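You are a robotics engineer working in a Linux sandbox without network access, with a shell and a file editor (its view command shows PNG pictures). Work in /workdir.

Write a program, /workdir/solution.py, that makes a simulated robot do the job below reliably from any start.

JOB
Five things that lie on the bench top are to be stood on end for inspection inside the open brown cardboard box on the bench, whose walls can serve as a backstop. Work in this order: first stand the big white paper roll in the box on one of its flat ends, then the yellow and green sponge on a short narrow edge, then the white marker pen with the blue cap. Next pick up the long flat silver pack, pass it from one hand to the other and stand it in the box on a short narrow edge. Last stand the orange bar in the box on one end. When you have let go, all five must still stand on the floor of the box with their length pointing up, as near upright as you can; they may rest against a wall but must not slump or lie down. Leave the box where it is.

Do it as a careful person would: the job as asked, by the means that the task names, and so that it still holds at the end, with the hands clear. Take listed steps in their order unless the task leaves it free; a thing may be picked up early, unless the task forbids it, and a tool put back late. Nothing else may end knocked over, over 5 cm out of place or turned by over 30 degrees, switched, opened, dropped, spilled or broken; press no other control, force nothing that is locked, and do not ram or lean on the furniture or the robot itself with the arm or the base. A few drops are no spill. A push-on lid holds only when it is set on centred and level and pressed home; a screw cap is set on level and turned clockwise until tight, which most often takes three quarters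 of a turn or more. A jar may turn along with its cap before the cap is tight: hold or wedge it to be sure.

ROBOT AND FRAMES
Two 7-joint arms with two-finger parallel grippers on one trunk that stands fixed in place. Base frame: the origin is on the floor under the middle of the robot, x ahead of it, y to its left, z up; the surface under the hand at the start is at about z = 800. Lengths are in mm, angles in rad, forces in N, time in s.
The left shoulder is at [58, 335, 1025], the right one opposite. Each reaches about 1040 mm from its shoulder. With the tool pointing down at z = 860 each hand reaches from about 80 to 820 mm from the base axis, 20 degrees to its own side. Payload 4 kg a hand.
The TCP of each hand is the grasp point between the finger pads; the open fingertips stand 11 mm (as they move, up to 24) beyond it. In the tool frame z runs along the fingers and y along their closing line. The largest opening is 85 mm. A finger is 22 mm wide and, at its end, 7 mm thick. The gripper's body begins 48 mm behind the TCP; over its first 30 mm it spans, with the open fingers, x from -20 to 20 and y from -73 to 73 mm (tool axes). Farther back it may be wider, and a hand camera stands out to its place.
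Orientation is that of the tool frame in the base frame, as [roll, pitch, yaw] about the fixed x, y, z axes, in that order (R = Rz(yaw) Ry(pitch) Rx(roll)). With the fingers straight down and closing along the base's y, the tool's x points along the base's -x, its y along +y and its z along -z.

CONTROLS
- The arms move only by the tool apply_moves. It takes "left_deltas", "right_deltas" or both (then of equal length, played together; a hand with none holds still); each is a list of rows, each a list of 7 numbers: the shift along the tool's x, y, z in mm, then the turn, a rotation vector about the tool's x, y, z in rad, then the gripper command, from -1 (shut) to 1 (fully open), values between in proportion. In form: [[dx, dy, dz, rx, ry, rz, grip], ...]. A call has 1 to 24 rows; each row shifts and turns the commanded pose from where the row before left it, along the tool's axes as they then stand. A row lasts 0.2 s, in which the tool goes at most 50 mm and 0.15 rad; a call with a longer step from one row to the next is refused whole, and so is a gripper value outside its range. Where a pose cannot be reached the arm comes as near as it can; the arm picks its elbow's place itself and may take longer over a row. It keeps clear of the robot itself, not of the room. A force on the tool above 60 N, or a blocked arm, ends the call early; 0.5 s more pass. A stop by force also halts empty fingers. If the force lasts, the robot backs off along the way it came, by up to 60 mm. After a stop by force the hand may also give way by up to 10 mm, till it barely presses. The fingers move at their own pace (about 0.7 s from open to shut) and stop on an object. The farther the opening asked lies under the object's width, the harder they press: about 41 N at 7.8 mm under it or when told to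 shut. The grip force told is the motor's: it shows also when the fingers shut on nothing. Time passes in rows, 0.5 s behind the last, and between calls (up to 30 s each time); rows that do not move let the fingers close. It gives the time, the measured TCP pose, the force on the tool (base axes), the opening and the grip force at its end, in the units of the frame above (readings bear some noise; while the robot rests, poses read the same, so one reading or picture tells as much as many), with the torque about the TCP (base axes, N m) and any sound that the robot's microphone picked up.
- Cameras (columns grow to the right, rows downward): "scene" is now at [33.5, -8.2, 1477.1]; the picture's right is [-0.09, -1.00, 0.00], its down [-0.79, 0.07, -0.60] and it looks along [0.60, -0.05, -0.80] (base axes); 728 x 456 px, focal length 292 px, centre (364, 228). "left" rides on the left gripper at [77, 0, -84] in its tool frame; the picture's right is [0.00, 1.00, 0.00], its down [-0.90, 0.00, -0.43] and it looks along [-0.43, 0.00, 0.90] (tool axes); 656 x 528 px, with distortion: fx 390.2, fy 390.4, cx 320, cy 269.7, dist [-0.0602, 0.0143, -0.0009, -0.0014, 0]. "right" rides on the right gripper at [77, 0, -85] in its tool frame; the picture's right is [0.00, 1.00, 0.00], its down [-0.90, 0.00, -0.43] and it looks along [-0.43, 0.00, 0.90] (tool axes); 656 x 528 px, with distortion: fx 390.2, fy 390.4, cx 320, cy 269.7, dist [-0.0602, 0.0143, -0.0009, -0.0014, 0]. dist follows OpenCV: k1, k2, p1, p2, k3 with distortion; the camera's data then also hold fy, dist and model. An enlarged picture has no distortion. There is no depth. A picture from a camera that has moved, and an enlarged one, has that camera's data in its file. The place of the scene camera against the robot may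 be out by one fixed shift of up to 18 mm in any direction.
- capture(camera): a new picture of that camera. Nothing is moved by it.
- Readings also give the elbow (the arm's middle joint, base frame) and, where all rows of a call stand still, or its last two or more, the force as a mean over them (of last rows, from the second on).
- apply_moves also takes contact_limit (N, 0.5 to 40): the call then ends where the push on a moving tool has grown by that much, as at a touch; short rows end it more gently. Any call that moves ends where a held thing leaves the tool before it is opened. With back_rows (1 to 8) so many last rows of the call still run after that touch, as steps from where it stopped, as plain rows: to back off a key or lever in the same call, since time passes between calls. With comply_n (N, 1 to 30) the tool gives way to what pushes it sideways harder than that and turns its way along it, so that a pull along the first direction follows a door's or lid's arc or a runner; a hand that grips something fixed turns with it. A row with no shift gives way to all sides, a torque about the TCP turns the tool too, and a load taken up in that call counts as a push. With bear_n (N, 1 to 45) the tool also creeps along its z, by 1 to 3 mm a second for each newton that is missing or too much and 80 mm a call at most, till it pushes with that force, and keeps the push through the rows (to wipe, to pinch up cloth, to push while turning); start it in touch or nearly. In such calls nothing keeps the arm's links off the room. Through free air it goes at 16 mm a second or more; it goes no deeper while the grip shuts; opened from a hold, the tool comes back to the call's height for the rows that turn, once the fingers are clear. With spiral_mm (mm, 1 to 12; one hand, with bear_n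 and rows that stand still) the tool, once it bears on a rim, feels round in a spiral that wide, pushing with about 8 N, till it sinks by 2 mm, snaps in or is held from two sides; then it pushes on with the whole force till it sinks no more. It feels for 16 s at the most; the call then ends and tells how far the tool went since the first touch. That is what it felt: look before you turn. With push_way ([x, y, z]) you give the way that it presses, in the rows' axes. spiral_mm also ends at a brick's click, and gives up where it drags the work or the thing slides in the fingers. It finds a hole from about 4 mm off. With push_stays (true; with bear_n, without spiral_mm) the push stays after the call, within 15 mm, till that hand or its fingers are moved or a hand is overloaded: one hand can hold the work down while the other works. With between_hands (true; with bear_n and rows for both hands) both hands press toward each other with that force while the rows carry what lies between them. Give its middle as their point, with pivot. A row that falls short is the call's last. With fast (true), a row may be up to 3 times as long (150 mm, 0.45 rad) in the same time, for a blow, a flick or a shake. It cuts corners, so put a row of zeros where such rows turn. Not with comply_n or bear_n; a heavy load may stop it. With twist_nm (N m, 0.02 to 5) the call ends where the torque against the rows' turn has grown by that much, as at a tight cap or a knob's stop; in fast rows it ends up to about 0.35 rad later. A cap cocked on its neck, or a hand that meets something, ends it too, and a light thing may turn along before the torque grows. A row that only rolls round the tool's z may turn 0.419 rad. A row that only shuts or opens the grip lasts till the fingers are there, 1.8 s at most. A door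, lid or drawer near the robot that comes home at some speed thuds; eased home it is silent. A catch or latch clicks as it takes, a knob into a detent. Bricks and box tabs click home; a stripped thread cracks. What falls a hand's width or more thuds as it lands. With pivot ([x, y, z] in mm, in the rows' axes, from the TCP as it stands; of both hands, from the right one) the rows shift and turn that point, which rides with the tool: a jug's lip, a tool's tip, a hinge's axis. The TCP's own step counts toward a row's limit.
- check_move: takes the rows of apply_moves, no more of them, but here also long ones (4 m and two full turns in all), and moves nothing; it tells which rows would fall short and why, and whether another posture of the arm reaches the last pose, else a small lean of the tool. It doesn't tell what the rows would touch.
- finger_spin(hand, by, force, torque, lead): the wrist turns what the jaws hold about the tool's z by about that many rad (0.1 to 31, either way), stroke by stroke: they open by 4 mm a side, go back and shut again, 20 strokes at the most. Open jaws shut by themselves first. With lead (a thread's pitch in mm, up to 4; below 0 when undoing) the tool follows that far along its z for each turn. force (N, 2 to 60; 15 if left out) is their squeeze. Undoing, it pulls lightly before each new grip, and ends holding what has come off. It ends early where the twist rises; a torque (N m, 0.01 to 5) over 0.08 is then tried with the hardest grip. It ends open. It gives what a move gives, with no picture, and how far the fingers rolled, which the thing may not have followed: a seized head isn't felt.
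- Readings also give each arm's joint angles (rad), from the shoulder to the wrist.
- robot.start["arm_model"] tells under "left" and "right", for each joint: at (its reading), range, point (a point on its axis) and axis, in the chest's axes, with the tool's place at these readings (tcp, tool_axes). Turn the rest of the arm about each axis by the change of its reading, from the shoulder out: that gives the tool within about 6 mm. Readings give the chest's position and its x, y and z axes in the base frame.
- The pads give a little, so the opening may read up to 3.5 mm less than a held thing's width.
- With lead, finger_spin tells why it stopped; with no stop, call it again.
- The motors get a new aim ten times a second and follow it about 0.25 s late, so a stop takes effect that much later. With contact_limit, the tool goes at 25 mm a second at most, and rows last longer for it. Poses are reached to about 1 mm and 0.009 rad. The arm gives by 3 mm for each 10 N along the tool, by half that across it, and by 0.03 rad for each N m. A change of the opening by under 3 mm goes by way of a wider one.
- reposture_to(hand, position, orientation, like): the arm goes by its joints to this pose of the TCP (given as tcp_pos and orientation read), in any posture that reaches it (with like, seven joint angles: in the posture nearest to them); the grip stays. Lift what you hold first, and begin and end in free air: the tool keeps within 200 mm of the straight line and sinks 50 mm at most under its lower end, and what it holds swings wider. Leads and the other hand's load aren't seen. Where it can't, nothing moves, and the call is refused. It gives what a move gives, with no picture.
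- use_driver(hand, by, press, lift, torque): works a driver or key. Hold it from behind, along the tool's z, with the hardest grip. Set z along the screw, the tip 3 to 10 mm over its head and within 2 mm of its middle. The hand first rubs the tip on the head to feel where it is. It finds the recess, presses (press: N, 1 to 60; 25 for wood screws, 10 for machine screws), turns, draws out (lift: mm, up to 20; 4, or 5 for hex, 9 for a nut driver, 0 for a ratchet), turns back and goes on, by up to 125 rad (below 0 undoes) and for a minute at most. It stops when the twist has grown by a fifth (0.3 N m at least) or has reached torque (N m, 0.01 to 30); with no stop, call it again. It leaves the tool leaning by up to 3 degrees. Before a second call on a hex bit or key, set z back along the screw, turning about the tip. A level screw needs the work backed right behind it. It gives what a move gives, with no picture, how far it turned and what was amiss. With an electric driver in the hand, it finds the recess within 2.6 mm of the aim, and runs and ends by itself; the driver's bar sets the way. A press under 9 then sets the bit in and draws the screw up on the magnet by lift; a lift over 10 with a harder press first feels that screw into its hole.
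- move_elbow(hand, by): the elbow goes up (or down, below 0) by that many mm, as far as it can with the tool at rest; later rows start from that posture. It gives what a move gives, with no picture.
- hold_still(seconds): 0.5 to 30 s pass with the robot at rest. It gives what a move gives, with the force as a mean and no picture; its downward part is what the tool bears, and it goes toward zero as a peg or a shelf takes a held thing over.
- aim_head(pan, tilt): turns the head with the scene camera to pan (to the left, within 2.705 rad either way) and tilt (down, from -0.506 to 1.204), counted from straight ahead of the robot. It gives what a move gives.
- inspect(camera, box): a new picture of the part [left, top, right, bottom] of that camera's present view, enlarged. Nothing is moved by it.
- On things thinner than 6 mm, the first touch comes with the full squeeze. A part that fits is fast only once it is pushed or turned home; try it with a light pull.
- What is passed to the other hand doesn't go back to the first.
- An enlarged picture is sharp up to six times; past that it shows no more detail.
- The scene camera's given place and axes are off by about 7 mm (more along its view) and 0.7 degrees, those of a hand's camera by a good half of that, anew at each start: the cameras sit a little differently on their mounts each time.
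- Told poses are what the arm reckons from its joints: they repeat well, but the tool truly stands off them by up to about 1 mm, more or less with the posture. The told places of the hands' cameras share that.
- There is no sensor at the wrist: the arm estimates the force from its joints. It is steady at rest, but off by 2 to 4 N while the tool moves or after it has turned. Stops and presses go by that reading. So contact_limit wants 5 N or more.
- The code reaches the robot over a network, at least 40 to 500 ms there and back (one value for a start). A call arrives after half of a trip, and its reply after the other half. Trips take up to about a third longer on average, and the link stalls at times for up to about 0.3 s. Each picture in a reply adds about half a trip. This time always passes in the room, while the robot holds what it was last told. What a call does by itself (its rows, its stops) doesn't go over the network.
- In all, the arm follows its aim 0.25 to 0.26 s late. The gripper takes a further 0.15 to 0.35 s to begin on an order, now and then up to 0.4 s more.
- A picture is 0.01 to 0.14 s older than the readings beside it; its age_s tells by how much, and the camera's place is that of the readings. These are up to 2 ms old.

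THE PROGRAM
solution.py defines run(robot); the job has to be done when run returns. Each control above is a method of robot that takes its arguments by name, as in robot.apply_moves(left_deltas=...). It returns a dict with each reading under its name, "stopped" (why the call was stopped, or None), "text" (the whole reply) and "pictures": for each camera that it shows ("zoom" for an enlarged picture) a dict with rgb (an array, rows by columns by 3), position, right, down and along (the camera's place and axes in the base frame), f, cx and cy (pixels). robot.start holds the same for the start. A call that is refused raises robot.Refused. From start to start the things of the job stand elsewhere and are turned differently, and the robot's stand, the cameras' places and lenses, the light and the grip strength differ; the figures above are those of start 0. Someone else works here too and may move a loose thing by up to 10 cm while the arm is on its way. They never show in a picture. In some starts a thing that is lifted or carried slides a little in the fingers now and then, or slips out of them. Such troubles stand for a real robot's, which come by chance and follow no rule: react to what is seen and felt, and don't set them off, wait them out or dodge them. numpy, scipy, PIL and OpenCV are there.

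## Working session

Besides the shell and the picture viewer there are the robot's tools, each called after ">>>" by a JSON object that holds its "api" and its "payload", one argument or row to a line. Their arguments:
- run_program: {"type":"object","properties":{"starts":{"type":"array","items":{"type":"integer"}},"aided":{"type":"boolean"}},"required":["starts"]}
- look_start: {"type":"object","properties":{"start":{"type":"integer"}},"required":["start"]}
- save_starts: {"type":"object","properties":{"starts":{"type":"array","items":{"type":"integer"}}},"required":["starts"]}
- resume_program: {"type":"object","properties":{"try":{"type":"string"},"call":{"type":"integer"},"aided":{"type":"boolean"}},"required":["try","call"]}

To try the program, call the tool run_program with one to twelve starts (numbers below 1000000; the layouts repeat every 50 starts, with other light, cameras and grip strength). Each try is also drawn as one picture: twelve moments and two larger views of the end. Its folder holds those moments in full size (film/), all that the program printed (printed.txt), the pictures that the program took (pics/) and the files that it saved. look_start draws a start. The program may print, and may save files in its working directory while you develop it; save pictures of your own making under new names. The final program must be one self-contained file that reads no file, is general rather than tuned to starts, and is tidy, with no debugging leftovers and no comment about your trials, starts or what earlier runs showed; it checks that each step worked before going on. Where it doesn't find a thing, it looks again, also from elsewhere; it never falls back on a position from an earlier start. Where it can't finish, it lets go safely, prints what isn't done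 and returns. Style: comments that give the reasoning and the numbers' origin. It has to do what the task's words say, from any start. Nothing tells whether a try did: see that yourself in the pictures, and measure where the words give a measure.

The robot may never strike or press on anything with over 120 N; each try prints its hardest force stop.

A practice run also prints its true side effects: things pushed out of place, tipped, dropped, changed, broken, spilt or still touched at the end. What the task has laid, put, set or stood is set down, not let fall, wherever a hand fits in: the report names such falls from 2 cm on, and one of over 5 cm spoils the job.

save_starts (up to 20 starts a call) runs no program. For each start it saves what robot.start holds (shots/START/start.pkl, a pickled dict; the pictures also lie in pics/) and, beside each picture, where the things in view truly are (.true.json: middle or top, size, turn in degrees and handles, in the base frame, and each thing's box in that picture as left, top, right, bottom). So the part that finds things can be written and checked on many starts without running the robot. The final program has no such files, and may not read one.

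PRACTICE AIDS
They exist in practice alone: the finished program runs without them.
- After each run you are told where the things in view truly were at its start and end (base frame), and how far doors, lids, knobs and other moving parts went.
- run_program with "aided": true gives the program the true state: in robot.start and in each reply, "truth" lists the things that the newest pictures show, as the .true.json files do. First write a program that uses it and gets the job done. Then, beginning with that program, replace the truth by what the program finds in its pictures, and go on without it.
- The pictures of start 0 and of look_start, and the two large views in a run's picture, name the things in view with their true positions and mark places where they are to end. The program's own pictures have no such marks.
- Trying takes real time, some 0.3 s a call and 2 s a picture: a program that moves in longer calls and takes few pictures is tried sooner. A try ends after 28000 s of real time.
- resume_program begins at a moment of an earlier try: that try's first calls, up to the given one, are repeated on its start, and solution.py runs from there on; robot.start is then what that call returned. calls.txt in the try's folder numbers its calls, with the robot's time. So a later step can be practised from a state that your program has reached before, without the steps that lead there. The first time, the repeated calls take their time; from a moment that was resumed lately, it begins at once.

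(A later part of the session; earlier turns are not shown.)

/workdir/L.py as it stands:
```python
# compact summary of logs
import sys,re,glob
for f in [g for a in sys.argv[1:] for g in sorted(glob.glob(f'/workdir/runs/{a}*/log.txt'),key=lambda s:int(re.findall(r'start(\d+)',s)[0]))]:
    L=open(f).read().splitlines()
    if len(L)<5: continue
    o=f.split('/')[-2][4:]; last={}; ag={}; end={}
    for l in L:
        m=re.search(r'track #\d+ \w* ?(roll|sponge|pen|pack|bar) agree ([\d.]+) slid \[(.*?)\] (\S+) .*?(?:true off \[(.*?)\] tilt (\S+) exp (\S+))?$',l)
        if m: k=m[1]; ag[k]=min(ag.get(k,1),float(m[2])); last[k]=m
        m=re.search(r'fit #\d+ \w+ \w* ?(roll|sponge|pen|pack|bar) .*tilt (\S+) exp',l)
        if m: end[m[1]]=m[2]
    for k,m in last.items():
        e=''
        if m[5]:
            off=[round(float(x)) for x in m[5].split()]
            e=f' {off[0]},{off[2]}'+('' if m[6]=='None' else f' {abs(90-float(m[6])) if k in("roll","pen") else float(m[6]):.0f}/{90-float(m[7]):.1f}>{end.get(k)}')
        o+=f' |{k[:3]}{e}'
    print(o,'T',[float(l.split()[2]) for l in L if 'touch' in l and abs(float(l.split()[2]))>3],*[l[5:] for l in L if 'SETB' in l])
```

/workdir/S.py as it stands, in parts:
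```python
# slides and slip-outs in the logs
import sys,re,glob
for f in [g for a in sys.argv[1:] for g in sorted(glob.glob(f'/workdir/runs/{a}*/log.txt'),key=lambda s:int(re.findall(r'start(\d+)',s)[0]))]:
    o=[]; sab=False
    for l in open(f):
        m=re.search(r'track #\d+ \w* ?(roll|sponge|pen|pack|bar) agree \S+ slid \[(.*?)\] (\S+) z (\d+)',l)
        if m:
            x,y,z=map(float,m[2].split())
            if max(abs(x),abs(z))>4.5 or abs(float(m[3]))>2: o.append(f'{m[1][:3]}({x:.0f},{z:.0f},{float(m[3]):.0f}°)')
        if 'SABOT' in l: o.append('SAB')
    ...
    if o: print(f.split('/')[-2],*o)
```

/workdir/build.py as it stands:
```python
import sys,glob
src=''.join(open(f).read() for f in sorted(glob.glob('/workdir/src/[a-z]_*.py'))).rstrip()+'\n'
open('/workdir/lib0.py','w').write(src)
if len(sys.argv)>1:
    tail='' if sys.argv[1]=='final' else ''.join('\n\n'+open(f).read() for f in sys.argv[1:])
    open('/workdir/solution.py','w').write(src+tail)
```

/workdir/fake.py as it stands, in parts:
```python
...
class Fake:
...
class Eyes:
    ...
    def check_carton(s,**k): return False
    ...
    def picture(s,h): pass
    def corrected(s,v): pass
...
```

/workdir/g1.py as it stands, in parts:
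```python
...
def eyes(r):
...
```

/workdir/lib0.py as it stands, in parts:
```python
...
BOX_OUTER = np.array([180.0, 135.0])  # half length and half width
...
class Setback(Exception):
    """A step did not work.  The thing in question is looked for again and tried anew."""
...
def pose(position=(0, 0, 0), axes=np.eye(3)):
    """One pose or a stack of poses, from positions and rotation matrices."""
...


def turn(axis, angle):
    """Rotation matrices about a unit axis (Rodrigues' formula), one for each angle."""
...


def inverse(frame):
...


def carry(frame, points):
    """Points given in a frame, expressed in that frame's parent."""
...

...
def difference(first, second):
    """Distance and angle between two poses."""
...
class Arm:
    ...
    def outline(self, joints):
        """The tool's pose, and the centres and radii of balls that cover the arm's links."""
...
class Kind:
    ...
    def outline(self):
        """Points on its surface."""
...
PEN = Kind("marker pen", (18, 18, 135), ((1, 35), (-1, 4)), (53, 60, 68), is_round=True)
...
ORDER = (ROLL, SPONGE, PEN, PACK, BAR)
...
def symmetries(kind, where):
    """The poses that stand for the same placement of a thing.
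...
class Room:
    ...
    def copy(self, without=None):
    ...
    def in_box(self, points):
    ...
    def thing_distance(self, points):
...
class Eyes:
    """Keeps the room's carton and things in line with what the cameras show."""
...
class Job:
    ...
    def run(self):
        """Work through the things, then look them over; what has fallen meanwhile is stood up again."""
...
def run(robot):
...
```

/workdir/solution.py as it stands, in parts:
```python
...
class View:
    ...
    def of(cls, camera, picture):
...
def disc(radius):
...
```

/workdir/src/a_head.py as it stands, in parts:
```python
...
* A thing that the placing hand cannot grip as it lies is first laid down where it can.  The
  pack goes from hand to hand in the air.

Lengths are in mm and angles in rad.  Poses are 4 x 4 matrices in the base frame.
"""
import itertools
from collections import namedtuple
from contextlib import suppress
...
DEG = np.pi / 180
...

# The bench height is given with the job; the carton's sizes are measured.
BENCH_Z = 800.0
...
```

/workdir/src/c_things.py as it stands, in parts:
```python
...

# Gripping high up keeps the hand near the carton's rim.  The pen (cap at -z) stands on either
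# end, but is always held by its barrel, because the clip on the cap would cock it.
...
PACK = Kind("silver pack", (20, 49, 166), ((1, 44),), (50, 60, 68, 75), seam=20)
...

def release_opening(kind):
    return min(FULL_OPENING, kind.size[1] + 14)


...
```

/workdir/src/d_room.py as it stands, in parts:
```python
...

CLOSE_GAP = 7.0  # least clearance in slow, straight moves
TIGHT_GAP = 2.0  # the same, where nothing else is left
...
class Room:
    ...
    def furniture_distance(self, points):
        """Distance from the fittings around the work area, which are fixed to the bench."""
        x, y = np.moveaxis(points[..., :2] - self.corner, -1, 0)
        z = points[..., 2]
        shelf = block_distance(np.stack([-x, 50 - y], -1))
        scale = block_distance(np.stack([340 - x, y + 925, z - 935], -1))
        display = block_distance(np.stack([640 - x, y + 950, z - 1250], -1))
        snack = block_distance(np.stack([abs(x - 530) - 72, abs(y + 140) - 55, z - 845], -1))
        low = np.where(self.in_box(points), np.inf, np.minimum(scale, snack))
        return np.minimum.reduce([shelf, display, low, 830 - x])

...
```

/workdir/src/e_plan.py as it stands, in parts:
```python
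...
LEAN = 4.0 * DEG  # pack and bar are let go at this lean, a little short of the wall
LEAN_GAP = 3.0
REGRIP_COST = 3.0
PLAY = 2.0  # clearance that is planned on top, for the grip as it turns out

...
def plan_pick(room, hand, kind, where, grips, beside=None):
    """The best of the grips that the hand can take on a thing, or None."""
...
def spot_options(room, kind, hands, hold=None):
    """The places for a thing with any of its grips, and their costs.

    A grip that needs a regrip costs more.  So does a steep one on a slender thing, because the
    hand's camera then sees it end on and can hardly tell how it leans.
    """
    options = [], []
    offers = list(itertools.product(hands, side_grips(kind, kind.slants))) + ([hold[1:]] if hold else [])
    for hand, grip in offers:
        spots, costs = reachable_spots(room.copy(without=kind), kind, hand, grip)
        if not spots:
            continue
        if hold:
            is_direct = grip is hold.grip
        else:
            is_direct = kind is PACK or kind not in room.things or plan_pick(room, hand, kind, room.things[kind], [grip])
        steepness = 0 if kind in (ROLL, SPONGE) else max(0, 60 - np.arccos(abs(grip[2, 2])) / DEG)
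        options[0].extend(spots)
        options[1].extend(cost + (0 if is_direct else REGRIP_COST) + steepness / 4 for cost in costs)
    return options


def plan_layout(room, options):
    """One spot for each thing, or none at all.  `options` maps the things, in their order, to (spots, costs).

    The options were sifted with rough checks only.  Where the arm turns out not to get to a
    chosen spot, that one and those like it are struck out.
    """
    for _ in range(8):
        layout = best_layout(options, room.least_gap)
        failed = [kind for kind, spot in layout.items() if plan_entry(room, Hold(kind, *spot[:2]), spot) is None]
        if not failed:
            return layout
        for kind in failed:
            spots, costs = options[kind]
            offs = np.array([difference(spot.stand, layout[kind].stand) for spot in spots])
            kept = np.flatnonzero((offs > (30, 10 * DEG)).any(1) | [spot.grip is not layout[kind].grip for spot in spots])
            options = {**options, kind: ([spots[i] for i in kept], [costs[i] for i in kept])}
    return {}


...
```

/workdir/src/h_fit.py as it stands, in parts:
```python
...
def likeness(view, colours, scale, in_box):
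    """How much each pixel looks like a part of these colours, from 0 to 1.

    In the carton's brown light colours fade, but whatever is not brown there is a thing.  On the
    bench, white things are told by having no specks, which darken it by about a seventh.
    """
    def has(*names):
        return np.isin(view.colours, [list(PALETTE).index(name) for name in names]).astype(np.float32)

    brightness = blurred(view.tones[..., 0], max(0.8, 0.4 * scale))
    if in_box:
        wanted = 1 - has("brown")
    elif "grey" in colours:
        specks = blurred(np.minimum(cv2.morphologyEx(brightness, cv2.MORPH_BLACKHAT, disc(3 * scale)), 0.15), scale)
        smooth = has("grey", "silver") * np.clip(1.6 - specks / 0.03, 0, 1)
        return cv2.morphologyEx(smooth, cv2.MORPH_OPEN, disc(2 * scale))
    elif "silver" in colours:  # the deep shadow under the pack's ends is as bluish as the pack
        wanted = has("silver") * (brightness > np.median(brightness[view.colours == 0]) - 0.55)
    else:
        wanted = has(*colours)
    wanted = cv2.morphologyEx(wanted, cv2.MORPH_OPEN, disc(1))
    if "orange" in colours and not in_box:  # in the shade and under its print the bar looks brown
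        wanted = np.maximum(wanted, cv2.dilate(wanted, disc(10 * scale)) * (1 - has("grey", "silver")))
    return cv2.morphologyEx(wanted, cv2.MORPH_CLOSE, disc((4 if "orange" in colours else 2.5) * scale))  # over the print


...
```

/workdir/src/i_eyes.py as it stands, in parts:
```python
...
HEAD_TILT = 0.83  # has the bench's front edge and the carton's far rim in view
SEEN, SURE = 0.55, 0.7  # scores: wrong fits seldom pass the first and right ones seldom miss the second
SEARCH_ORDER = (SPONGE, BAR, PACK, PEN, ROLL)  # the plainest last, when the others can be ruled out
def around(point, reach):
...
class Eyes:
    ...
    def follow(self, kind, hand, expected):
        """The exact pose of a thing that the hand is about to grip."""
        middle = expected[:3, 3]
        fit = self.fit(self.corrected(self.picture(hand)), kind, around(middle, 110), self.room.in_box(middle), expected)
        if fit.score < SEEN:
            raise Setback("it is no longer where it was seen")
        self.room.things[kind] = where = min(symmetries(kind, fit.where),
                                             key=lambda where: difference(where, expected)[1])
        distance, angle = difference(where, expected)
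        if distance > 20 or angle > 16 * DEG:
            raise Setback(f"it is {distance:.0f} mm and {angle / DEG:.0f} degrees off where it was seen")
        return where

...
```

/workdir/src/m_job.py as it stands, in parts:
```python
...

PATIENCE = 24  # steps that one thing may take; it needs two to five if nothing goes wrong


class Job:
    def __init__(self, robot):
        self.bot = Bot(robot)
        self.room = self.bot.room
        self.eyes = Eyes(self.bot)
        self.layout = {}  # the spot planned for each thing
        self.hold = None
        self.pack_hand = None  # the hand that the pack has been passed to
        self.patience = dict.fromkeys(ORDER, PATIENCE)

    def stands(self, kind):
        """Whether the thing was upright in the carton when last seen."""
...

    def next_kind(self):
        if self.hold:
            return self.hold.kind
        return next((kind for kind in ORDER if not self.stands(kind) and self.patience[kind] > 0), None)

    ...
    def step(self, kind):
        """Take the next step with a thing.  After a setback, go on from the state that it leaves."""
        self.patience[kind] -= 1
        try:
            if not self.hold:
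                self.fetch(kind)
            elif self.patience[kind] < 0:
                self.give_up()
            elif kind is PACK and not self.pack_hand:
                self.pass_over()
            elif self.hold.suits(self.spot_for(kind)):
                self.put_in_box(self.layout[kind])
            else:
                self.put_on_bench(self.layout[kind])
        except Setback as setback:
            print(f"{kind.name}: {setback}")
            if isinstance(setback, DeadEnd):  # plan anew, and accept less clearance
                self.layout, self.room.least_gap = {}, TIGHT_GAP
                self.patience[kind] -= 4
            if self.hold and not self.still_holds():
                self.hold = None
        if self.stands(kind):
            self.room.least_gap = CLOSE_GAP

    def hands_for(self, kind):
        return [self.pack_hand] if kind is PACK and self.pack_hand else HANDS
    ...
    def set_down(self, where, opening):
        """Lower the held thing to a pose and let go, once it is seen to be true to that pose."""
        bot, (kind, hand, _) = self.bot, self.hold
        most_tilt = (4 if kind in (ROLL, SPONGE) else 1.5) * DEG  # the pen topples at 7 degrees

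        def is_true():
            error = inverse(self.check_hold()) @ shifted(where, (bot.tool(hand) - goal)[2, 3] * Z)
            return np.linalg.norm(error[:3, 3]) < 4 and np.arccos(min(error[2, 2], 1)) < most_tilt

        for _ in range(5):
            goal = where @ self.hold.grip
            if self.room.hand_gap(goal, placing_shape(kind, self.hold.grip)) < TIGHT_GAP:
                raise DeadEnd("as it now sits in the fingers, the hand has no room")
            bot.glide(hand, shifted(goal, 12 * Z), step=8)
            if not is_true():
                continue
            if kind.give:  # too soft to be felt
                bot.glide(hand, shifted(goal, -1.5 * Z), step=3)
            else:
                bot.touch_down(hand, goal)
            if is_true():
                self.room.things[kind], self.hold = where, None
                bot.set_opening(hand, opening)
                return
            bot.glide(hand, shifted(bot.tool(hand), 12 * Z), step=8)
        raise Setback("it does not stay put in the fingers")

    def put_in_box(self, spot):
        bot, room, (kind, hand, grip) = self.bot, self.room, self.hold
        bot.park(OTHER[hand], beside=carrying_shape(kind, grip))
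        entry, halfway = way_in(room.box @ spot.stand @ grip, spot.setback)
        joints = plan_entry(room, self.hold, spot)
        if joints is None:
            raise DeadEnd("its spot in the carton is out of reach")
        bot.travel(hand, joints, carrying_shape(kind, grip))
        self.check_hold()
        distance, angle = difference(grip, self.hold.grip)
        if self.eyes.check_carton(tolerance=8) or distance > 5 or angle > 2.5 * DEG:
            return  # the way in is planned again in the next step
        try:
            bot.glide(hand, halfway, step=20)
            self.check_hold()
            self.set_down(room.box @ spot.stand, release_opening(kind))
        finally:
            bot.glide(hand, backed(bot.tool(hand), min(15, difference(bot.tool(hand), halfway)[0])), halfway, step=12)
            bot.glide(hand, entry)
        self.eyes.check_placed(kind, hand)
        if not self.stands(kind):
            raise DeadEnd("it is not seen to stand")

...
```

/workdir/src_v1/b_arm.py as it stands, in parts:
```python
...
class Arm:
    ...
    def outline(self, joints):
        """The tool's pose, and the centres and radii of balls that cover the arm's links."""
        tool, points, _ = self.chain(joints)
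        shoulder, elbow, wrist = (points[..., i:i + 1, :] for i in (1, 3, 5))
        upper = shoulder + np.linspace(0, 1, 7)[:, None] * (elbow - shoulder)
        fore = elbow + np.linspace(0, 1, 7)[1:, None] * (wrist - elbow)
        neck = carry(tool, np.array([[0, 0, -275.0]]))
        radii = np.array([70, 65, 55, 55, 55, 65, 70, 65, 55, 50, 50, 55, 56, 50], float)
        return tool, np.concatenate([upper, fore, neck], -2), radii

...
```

```bash
cd /workdir; python3 L.py 023 | cut -c1-230; python3 S.py 023; grep -B5 -A6 "out of reach" runs/023_start29/log.txt | cut -c1-130
```

```text
start26 |rol -1,-1 1/0.1>90 |spo 1,-4 |pen 1,0 0/0.3>90 |pac 1,0 4/3.9>6 |bar 1,-2 4/4.0>6 T []  SETBACK the right hand was stopped: stopped in row 7 (right hand): the held thing left the tool; the commanded pose is now the measur
start28 |rol 0,-1 0/0.3>90 |spo 0,1 |pen 0,0 0/0.1>90 |pac 0,1 4/3.9>5 |bar 0,-2 4/3.6>4 T []
start29 |rol 1,0 0/0.2>90 |spo 2,1 |pen -1,1 1/0.2>90 |pac 0,1 5/3.9>7 |bar 1,-2 4/4.1>6 T []  SETBACK its spot in the carton is out of reach
start40 |rol 3,1 3/0.5>90 |spo 2,0 |pen 0,-1 0/0.2>90 |pac 0,1 176/4.1>175 |bar 0,-2 4/3.5>5 T []
start41 |rol 0,0 0/0.5>90 |spo -4,0 |pen 0,-2 0/0.6>90 |pac 0,0 176/4.0>175 |bar 0,-2 4/4.2>5 T []  SETBACK it is 67 mm and 3 degrees off where it was seen
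start42 |rol 0,-1 0/0.2>90 |spo 1,1 |pen 0,-1 0/0.1>90 |pac -1,1 4/3.9>6 |bar 1,-1 176/4.0>174 T []
start43 |rol 0,-1 2/0.7>90 |spo 1,0 |pen 1,0 0/0.2>90 |pac 1,2 4/3.8>7 |bar 1,-1 4/3.9>7 T []
start44 |rol 0,-1 1/0.2>90 |spo 1,0 |pen 0,-1 0/0.2>90 |pac 1,-1 4/4.0>5 |bar 0,-1 176/3.8>171 T []
start45 |rol 0,0 0/0.5>90 |spo 1,1 |pen -1,0 0/0.3>90 |pac 0,2 4/3.9>5 |bar -1,0 176/4.0>175 T []
start46 |rol -1,0 0/0.1>90 |spo 2,-1 |pen 2,-2 1/0.3>90 |pac 2,-2 4/4.0>8 |bar -1,-4 176/3.9>173 T [3.4]
start47 |rol 1,0 0/0.1>90 |spo 4,0 |pen 1,-2 0/0.2>90 |pac 1,1 3/3.9>6 |bar 1,-2 4/4.3>5 T []
start48 |rol 0,0 0/0.3>90 |spo 3,0 |pen 0,-1 0/0.5>90 |pac -2,2 176/4.1>175 |bar 1,-2 5/4.4>5 T [3.4]
023_start26 OUT
023_start28 spo(-5,-1,-1°)
023_start29 spo(-5,-2,-0°)
023_start40 rol(-4,-1,6°) rol(-3,-1,3°) spo(-5,-2,-0°)
023_start41 MOVED pen(-2,0,4°)
023_start43 pen(-3,-1,2°) pac(-5,-1,4°) bar(-3,-2,3°)
023_start45 spo(-6,-3,-0°)
  182   fit #41 left marker pen 0.88 [558.4   9.4 809. ] true off [ 0.  -1.5  0.5] tilt 0 exp 0.0
  185   fit #42 left marker pen 0.84 [559.5   9.2 809. ] true off [ 0.  -0.4  0.2] tilt 0 exp 0.0
  191   grip #43 marker pen left 800 16.8 true off [ 0.1 -1.5  0.5] tilt 2 exp 0.4
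  194   track #44 marker pen agree 0.00 slid [-0.1 -0.4  0.7] 0.3 z 930 w 16.8 true off [-0.  -1.5  0. ] tilt 2 exp 0.2
  194 put_in_box marker pen
  194 SETBACK its spot in the carton is out of reach
  194 layout l60t-1(-31,-110) r68t1(-153,7 s15) r60t1(76,-111 s0)
  194 put_in_box marker pen
  207   track #45 marker pen agree 0.00 slid [ 0.2 -0.1 -1.9] -0.2 z 1063 w 16.8 true off [-0.6 -1.5  0.2] tilt 90 exp 89.9
  207   carton False [838.3 -57. ] 138.9 [839.0, -58.0, 885.0]
  212   track #47 marker pen agree 0.00 slid [0.4 0.3 0.3] -0.1 z 904 w 16.8 true off [-1.4 -1.2  0.8] tilt 90 exp 89.3
  216   track #48 marker pen agree 0.00 slid [-0.2 -0.1  0.3] -0.0 z 883 w 16.8 true off [-1.  -1.9  0.3] tilt 90 exp 89.8
```

```bash
cd /workdir; cat > fk2.py <<'E'
# the kinematic stand-in, with one thing moved at random when the hand first comes to it
import fake,lib0,sys,io,contextlib,time,traceback
from lib0 import *
np.set_printoptions(precision=0,suppress=True)
M={}
def follow(s,kind,hand,where):
    if kind is M['kind'] and not M.get('done'):
        rng=M['rng']; room=s.f.room.copy(without=kind); old=s.f.things[kind]
        for _ in range(999):
            a=rng.uniform(0,2*np.pi); new=pose(old[:3,3]+rng.uniform(50,100)*np.array([np.cos(a),np.sin(a),0]),turn(Z,rng.uniform(-.35,.35))@old[:3,:3]); P=carry(new,kind.outline())
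            walls=(abs(carry(inverse(room.box),P)[:,:2])-BOX_OUTER).max(1).min()
            if P[:,0].min()>room.corner[0]+10 and P[:,1].max()<room.corner[1]-10 and room.thing_distance(P).min()>M['gap'] and walls>M['gap']+(0 if kind is PEN else 30): break
        s.f.things[kind]=new; M['done']=f'wall {walls:.0f} thing {room.thing_distance(P).min():.0f}'; raise Setback('moved')
    return min(symmetries(kind,s.f.things[kind]),key=lambda v:difference(v,where)[1])
fake.Eyes.follow=follow
kind=[k for k in ORDER if sys.argv[1] in k.name][0]
for n in map(int,sys.argv[3:]):
    M.clear(); M.update(kind=kind,rng=np.random.default_rng(n),gap=float(sys.argv[2])); f=fake.Fake(n%50); fake.LOG.clear(); out=io.StringIO()
    with contextlib.redirect_stdout(out):
        try: lib0.run(f)
        except Exception: traceback.print_exc(file=out,limit=-3)
    ok=[f.room.in_box(w[:3,3]) and abs(w[2,2])>.99 for w in f.things.values()]; lines=[l for l in out.getvalue().splitlines() if 'moved' not in l and 'All five' not in l]
    print(n,'OK' if all(ok) else 'FAIL',M.get('done'),*[l for l in fake.LOG if l[0]=='s'][:5],' | '.join(f'{l} x{lines.count(l)}' for l in dict.fromkeys(lines)),flush=True)
E
(python3 fk2.py pen 5 $(seq 0 2 99) > o0.txt 2>&1 &); (python3 fk2.py pen 5 $(seq 1 2 99) > o1.txt 2>&1 &) ; sleep 575; cat o0.txt o1.txt | wc -l
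```

```text
41
```

```bash
cd /workdir; sleep 500; cat o0.txt o1.txt | wc -l; cat o0.txt o1.txt | grep -v "^[0-9]* OK wall [0-9]* thing [0-9]*\( stage:....\)* *$" | cut -c1-220
```

```text
81
79 FAIL wall 7 thing 91 marker pen: no hand can grip it where it is x5 | Not seen standing in the carton: marker pen x1
```

```bash
cd /workdir; sleep 200; cat o0.txt o1.txt | wc -l; cat o0.txt o1.txt | grep -v "^[0-9]* OK wall [0-9]* thing [0-9]*\( stage:....\)* *$" | cut -c1-220; python3 -m pyflakes lib0.py 2>&1 | head; awk 'length>120{print FILENAME":"FNR": "length}' src/*.py; python3 - <<'E'
import ast,re,collections
s=open('/workdir/lib0.py').read(); t=ast.parse(s)
names=[n.name for n in ast.walk(t) if isinstance(n,(ast.FunctionDef,ast.ClassDef))]+[x.id for n in t.body if isinstance(n,ast.Assign) for g in n.targets for x in ast.walk(g) if isinstance(x,ast.Name)]+[(a.asname or a.name) for n in t.body if isinstance(n,(ast.Import,ast.ImportFrom)) for a in n.names]
print([n for n in names if len(re.findall(r'\b'+n+r'\b',s))<2], len(s.splitlines()))
for f in ast.walk(t):
    if isinstance(f,ast.FunctionDef):
        st={x.id for x in ast.walk(f) if isinstance(x,ast.Name) and isinstance(x.ctx,ast.Store)}|{a.arg for a in f.args.args}; ld={x.id for x in ast.walk(f) if isinstance(x,ast.Name) and isinstance(x.ctx,ast.Load)}
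        if st-ld-{'_','self','cls'}: print(f.name,st-ld-{'_','self','cls'})
E
```

```text
99
79 FAIL wall 7 thing 91 marker pen: no hand can grip it where it is x5 | Not seen standing in the carton: marker pen x1
python3.13: No module named pyflakes
src/e_plan.py:217: 121
src/e_plan.py:238: 122
src/h_fit.py:76: 121
src/i_eyes.py:180: 121
[] 2067
```

```bash
cd /workdir; python3 - <<'E'
def sub(p,a,b):
    p='src/'+p; s=open(p).read(); assert s.count(a)==1,(p,a,s.count(a)); open(p,'w').write(s.replace(a,b))
sub('a_head.py','''  pack goes from hand to hand in the air.

''','''  pack goes from hand to hand in the air.
* Things are found by fitting their outlines to the pictures.  The hand's camera watches how a
  carried thing slides in the fingers, and sees whether it stands once it is let go.
* After any setback the thing is looked for again and the plan goes on from what is seen.

''')
sub('a_head.py',"the carton's sizes are measured.","the carton's sizes are measured in pictures.")
sub('b_arm.py','''and the centres and radii of balls that cover the arm's links."""''','''and balls (centres, radii) that cover the links as pictures show them."""''')
sub('c_things.py','''# Gripping high up keeps''','''# Sizes (thickness, width, length) are measured in pictures.
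# Gripping high up keeps''')
sub('c_things.py','''# lets''','''# lets''') if False else None
sub('c_things.py','''def release_opening(kind):
''','''def release_opening(kind):
    """An opening that frees a thing and no more, for there is little room in the carton."""
''')
sub('d_room.py',"CLOSE_GAP = 7.0  # least clearance in slow, straight moves","CLOSE_GAP = 7.0  # least clearance in slow, straight moves; measured places are good to about 3 mm")
sub('d_room.py','''        """Distance from the fittings around the work area, which are fixed to the bench."""
''','''        """Distance from the wall and from the parts of the bench that the arms stay out of.

        Each block is measured in pictures from the bench's corner, with a margin.
        """
''')
sub('e_plan.py',"REGRIP_COST = 3.0\n","REGRIP_COST = 3.0  # in the units of the other costs, where 1 is a slight drawback\n")
sub('e_plan.py',"LEAN_GAP = 3.0\n","LEAN_GAP = 3.0  # covers the error of the wall's place\n")
sub('e_plan.py','''            is_direct = kind is PACK or kind not in room.things or plan_pick(room, hand, kind, room.things[kind], [grip])
''','''            where = room.things.get(kind)
            is_direct = kind is PACK or where is None or plan_pick(room, hand, kind, where, [grip])
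''')
sub('e_plan.py','''            spots, costs = options[kind]
            offs = np.array([difference(spot.stand, layout[kind].stand) for spot in spots])
            kept = np.flatnonzero((offs > (30, 10 * DEG)).any(1) | [spot.grip is not layout[kind].grip for spot in spots])
''','''            (spots, costs), chosen = options[kind], layout[kind]
            is_apart = (np.array([difference(spot.stand, chosen.stand) for spot in spots]) > (30, 10 * DEG)).any(1)
            kept = np.flatnonzero(is_apart | [spot.grip is not chosen.grip for spot in spots])
''')
sub('h_fit.py','''    return cv2.morphologyEx(wanted, cv2.MORPH_CLOSE, disc((4 if "orange" in colours else 2.5) * scale))  # over the print
''','''    print_size = 4 if "orange" in colours else 2.5
    return cv2.morphologyEx(wanted, cv2.MORPH_CLOSE, disc(print_size * scale))
''')
sub('i_eyes.py','''        middle = expected[:3, 3]
        fit = self.fit(self.corrected(self.picture(hand)), kind, around(middle, 110), self.room.in_box(middle), expected)
''','''        view, middle = self.corrected(self.picture(hand)), expected[:3, 3]
        fit = self.fit(view, kind, around(middle, 110), self.room.in_box(middle), expected)
''')
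sub('i_eyes.py',"SEEN, SURE = 0.55, 0.7  # scores: wrong fits seldom pass the first and right ones seldom miss the second",
"# Scores of fits, that is shares of an outline.  A look-alike can match about half of one.\nSEEN, SURE = 0.55, 0.7")
sub('m_job.py','''PATIENCE = 24  # steps that one thing may take; it needs two to five if nothing goes wrong
''','''MOST_STEPS = 24  # for one thing; it takes two to five if nothing goes wrong
MOST_DEAD_ENDS = 5
''')
sub('m_job.py','''class Job:
    def __init__''','''class Job:
    """Decides each step from what is held and what was last seen."""

    def __init__''')
sub('m_job.py','''        self.patience = dict.fromkeys(ORDER, PATIENCE)
''','''        self.steps, self.dead_ends = Counter(), Counter()
''')
sub('a_head.py',"from collections import namedtuple","from collections import Counter, namedtuple")
sub('m_job.py','''    def next_kind(self):
''','''    def is_hopeless(self, kind):
        return self.steps[kind] > MOST_STEPS or self.dead_ends[kind] > MOST_DEAD_ENDS

    def next_kind(self):
''')
sub('m_job.py',"if not self.stands(kind) and self.patience[kind] > 0), None)","if not self.stands(kind) and not self.is_hopeless(kind)), None)")
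sub('m_job.py','''        self.patience[kind] -= 1
''','''        self.steps[kind] += 1
        self.room.least_gap = TIGHT_GAP if self.dead_ends[kind] > 1 else CLOSE_GAP
''')
sub('m_job.py',"elif self.patience[kind] < 0:","elif self.is_hopeless(kind):")
sub('m_job.py','''            if isinstance(setback, DeadEnd):  # plan anew, and accept less clearance
                self.layout, self.room.least_gap = {}, TIGHT_GAP
                self.patience[kind] -= 4
''','''            if isinstance(setback, DeadEnd):
                self.layout = {}
                self.dead_ends[kind] += 1
''')
sub('m_job.py','''        if self.stands(kind):
            self.room.least_gap = CLOSE_GAP

''','''
''')
sub('m_job.py','''    def put_in_box(self, spot):
''','''    def put_in_box(self, spot):
        """Stand the held thing at its spot, leave the way it came, and see whether it stands."""
''')
sub('m_job.py','''        if self.eyes.check_carton(tolerance=8) or distance > 5 or angle > 2.5 * DEG:
            return  # the way in is planned again in the next step
''','''        if self.eyes.check_carton(tolerance=8) or distance > 5 or angle > 2.5 * DEG:
            return  # more has changed than the clearance allows for; the next step plans the way in again
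''')
sub('m_job.py',"# the pen topples at 7 degrees","# the pen topples at 9 / 67 rad, or 7 degrees")
E
python3 build.py final; awk 'length>120{print FILENAME":"FNR": "length}' solution.py; sed -n '/^# The job/,/def hands_for/p' solution.py; timeout 300 python3 fake.py 29 4 | cut -c1-200; grep -n -i "start\b\|trial\|run[s ]\|tried\|debug" solution.py | grep "#\|\"\"\"" 
```

```text
# The job
# ------------------------------------------------------------------------------------------

MOST_STEPS = 24  # for one thing; it takes two to five if nothing goes wrong
MOST_DEAD_ENDS = 5


class Job:
    """Decides each step from what is held and what was last seen."""

    def __init__(self, robot):
        self.bot = Bot(robot)
        self.room = self.bot.room
        self.eyes = Eyes(self.bot)
        self.layout = {}  # the spot planned for each thing
        self.hold = None
        self.pack_hand = None  # the hand that the pack has been passed to
        self.steps, self.dead_ends = Counter(), Counter()

    def stands(self, kind):
        """Whether the thing was upright in the carton when last seen."""
        return kind in self.room.boxed() and kind not in self.eyes.missing and abs(self.room.things[kind][2, 2]) > 0.9

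    def is_hopeless(self, kind):
        return self.steps[kind] > MOST_STEPS or self.dead_ends[kind] > MOST_DEAD_ENDS

    def next_kind(self):
        if self.hold:
            return self.hold.kind
        return next((kind for kind in ORDER if not self.stands(kind) and not self.is_hopeless(kind)), None)

    def run(self):
        """Work through the things, then look them over; what has fallen meanwhile is stood up again."""
        try:
            self.eyes.survey()
            while self.next_kind():
                while self.next_kind():
                    self.step(self.next_kind())
                if self.room.boxed():
                    self.eyes.seek(self.room.boxed(), self.eyes.carton_sights())
        except Setback as setback:
            print(f"Stopped: {setback}")
        for hand in HANDS:
            with suppress(Setback):
                self.bot.park(hand)
        undone = [kind.name for kind in ORDER if not self.stands(kind)]
        print(f"Not seen standing in the carton: {', '.join(undone)}" if undone else "All five stand in the carton.")

    def step(self, kind):
        """Take the next step with a thing.  After a setback, go on from the state that it leaves."""
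        self.steps[kind] += 1
        self.room.least_gap = TIGHT_GAP if self.dead_ends[kind] > 1 else CLOSE_GAP
        try:
            if not self.hold:
                self.fetch(kind)
            elif self.is_hopeless(kind):
                self.give_up()
            elif kind is PACK and not self.pack_hand:
                self.pass_over()
            elif self.hold.suits(self.spot_for(kind)):
                self.put_in_box(self.layout[kind])
            else:
                self.put_on_bench(self.layout[kind])
        except Setback as setback:
            print(f"{kind.name}: {setback}")
            if isinstance(setback, DeadEnd):
                self.layout = {}
                self.dead_ends[kind] += 1
            if self.hold and not self.still_holds():
                self.hold = None

    def hands_for(self, kind):
29 OK sim 230s carry 100s cpu 17s calls 121 L60/68/60 looks5 | All five stand in the carton. x1
4 OK sim 250s carry 122s cpu 27s calls 130 L60/75/68 stage:roll looks5 | All five stand in the carton. x1
49:    """A step did not work.  The thing in question is looked for again and tried anew."""
302:    seam: float = 0.0  # length over which a wrapper runs out into its thin crimped end
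633:            away = abs(part[:, None] - [start, goal]).max(-1)  # the ends may be tighter than the way
641:    trees = [[[start]], [[goal]]]  # each branch is the list of postures from the tree's root
1001:        """Run the hands through equally many poses each.  Returns why they stopped, if they did."""
1332:    """A body that is full up to z = belly and runs out into a flat fin from z = fin on."""
1495:            return alike + 2 * edge - pull(trials, spreads)  # colours bleed into shadows, so edges count double
```

```bash
cd /workdir && python3 build.py final && wc -l solution.py && python3 -c "import ast;ast.parse(open('solution.py').read())" && sed -n 1,80p solution.py
```

```text
2084 solution.py
"""Stand five things on end in an open carton with a two-armed robot.

The plan in short:

* A thing that lies flat is gripped with the hand leaning along its length.  Turned upright,
  it then hangs from a hand that slants over the carton's near wall.  The slant is also what
  lets the arm reach the far side of the carton.
* Roll, sponge and pen have flat ends and stand free.  Pack and bar end in thin crimped seams,
  so they are leant against a wall by a few degrees.
* The five places are chosen together, so that no later hand sweeps an earlier thing.
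* A thing that the placing hand cannot grip as it lies is first laid down where it can.  The
  pack goes from hand to hand in the air.
* Things are found by fitting their outlines to the pictures.  The hand's camera watches how a
  carried thing slides in the fingers, and sees whether it stands once it is let go.
* After any setback the thing is looked for again and the plan goes on from what is seen.

Lengths are in mm and angles in rad.  Poses are 4 x 4 matrices in the base frame.
"""
import itertools
from collections import Counter, namedtuple
from contextlib import suppress
from dataclasses import dataclass, field, replace
from functools import cached_property

import cv2
import numpy as np
from scipy.optimize import least_squares
from scipy.spatial import ConvexHull
from scipy.spatial.distance import cdist
from scipy.spatial.transform import Rotation

HANDS = ("left", "right")
OTHER = {"left": "right", "right": "left"}
X, Y, Z = np.eye(3)
DEG = np.pi / 180
RANDOM = np.random.default_rng(0)

# The bench height is given with the job; the carton's sizes are measured in pictures.
BENCH_Z = 800.0
BOX_OUTER = np.array([180.0, 135.0])  # half length and half width
BOX_WALL = 4.0
BOX_INNER = BOX_OUTER - BOX_WALL
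FLOOR_Z = BENCH_Z + BOX_WALL
RIM_Z = BENCH_Z + 170.0
FLAP_DROP, FLAP_REACH = 132.0, 33.0  # the 135 mm flaps hang from the rim, 12 degrees outward


class Setback(Exception):
    """A step did not work.  The thing in question is looked for again and tried anew."""


class DeadEnd(Setback):
    """A setback after which the same plan would fail again."""


# ------------------------------------------------------------------------------------------
# Poses
# ------------------------------------------------------------------------------------------

def pose(position=(0, 0, 0), axes=np.eye(3)):
    """One pose or a stack of poses, from positions and rotation matrices."""
    position, axes = np.asarray(position, float), np.asarray(axes, float)
    result = np.zeros(np.broadcast_shapes(position.shape[:-1], axes.shape[:-2]) + (4, 4))
    result[..., :3, :3], result[..., :3, 3], result[..., 3, 3] = axes, position, 1
    return result


def turn(axis, angle):
    """Rotation matrices about a unit axis (Rodrigues' formula), one for each angle."""
    cross = np.cross(np.eye(3), axis)
    angle = np.asarray(angle, float)[..., None, None]
    return np.eye(3) + np.sin(angle) * cross + (1 - np.cos(angle)) * (cross @ cross)


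def inverse(frame):
    back = np.swapaxes(frame[..., :3, :3], -1, -2)
    return pose(-(back @ frame[..., :3, 3:])[..., 0], back)


def carry(frame, points):
```

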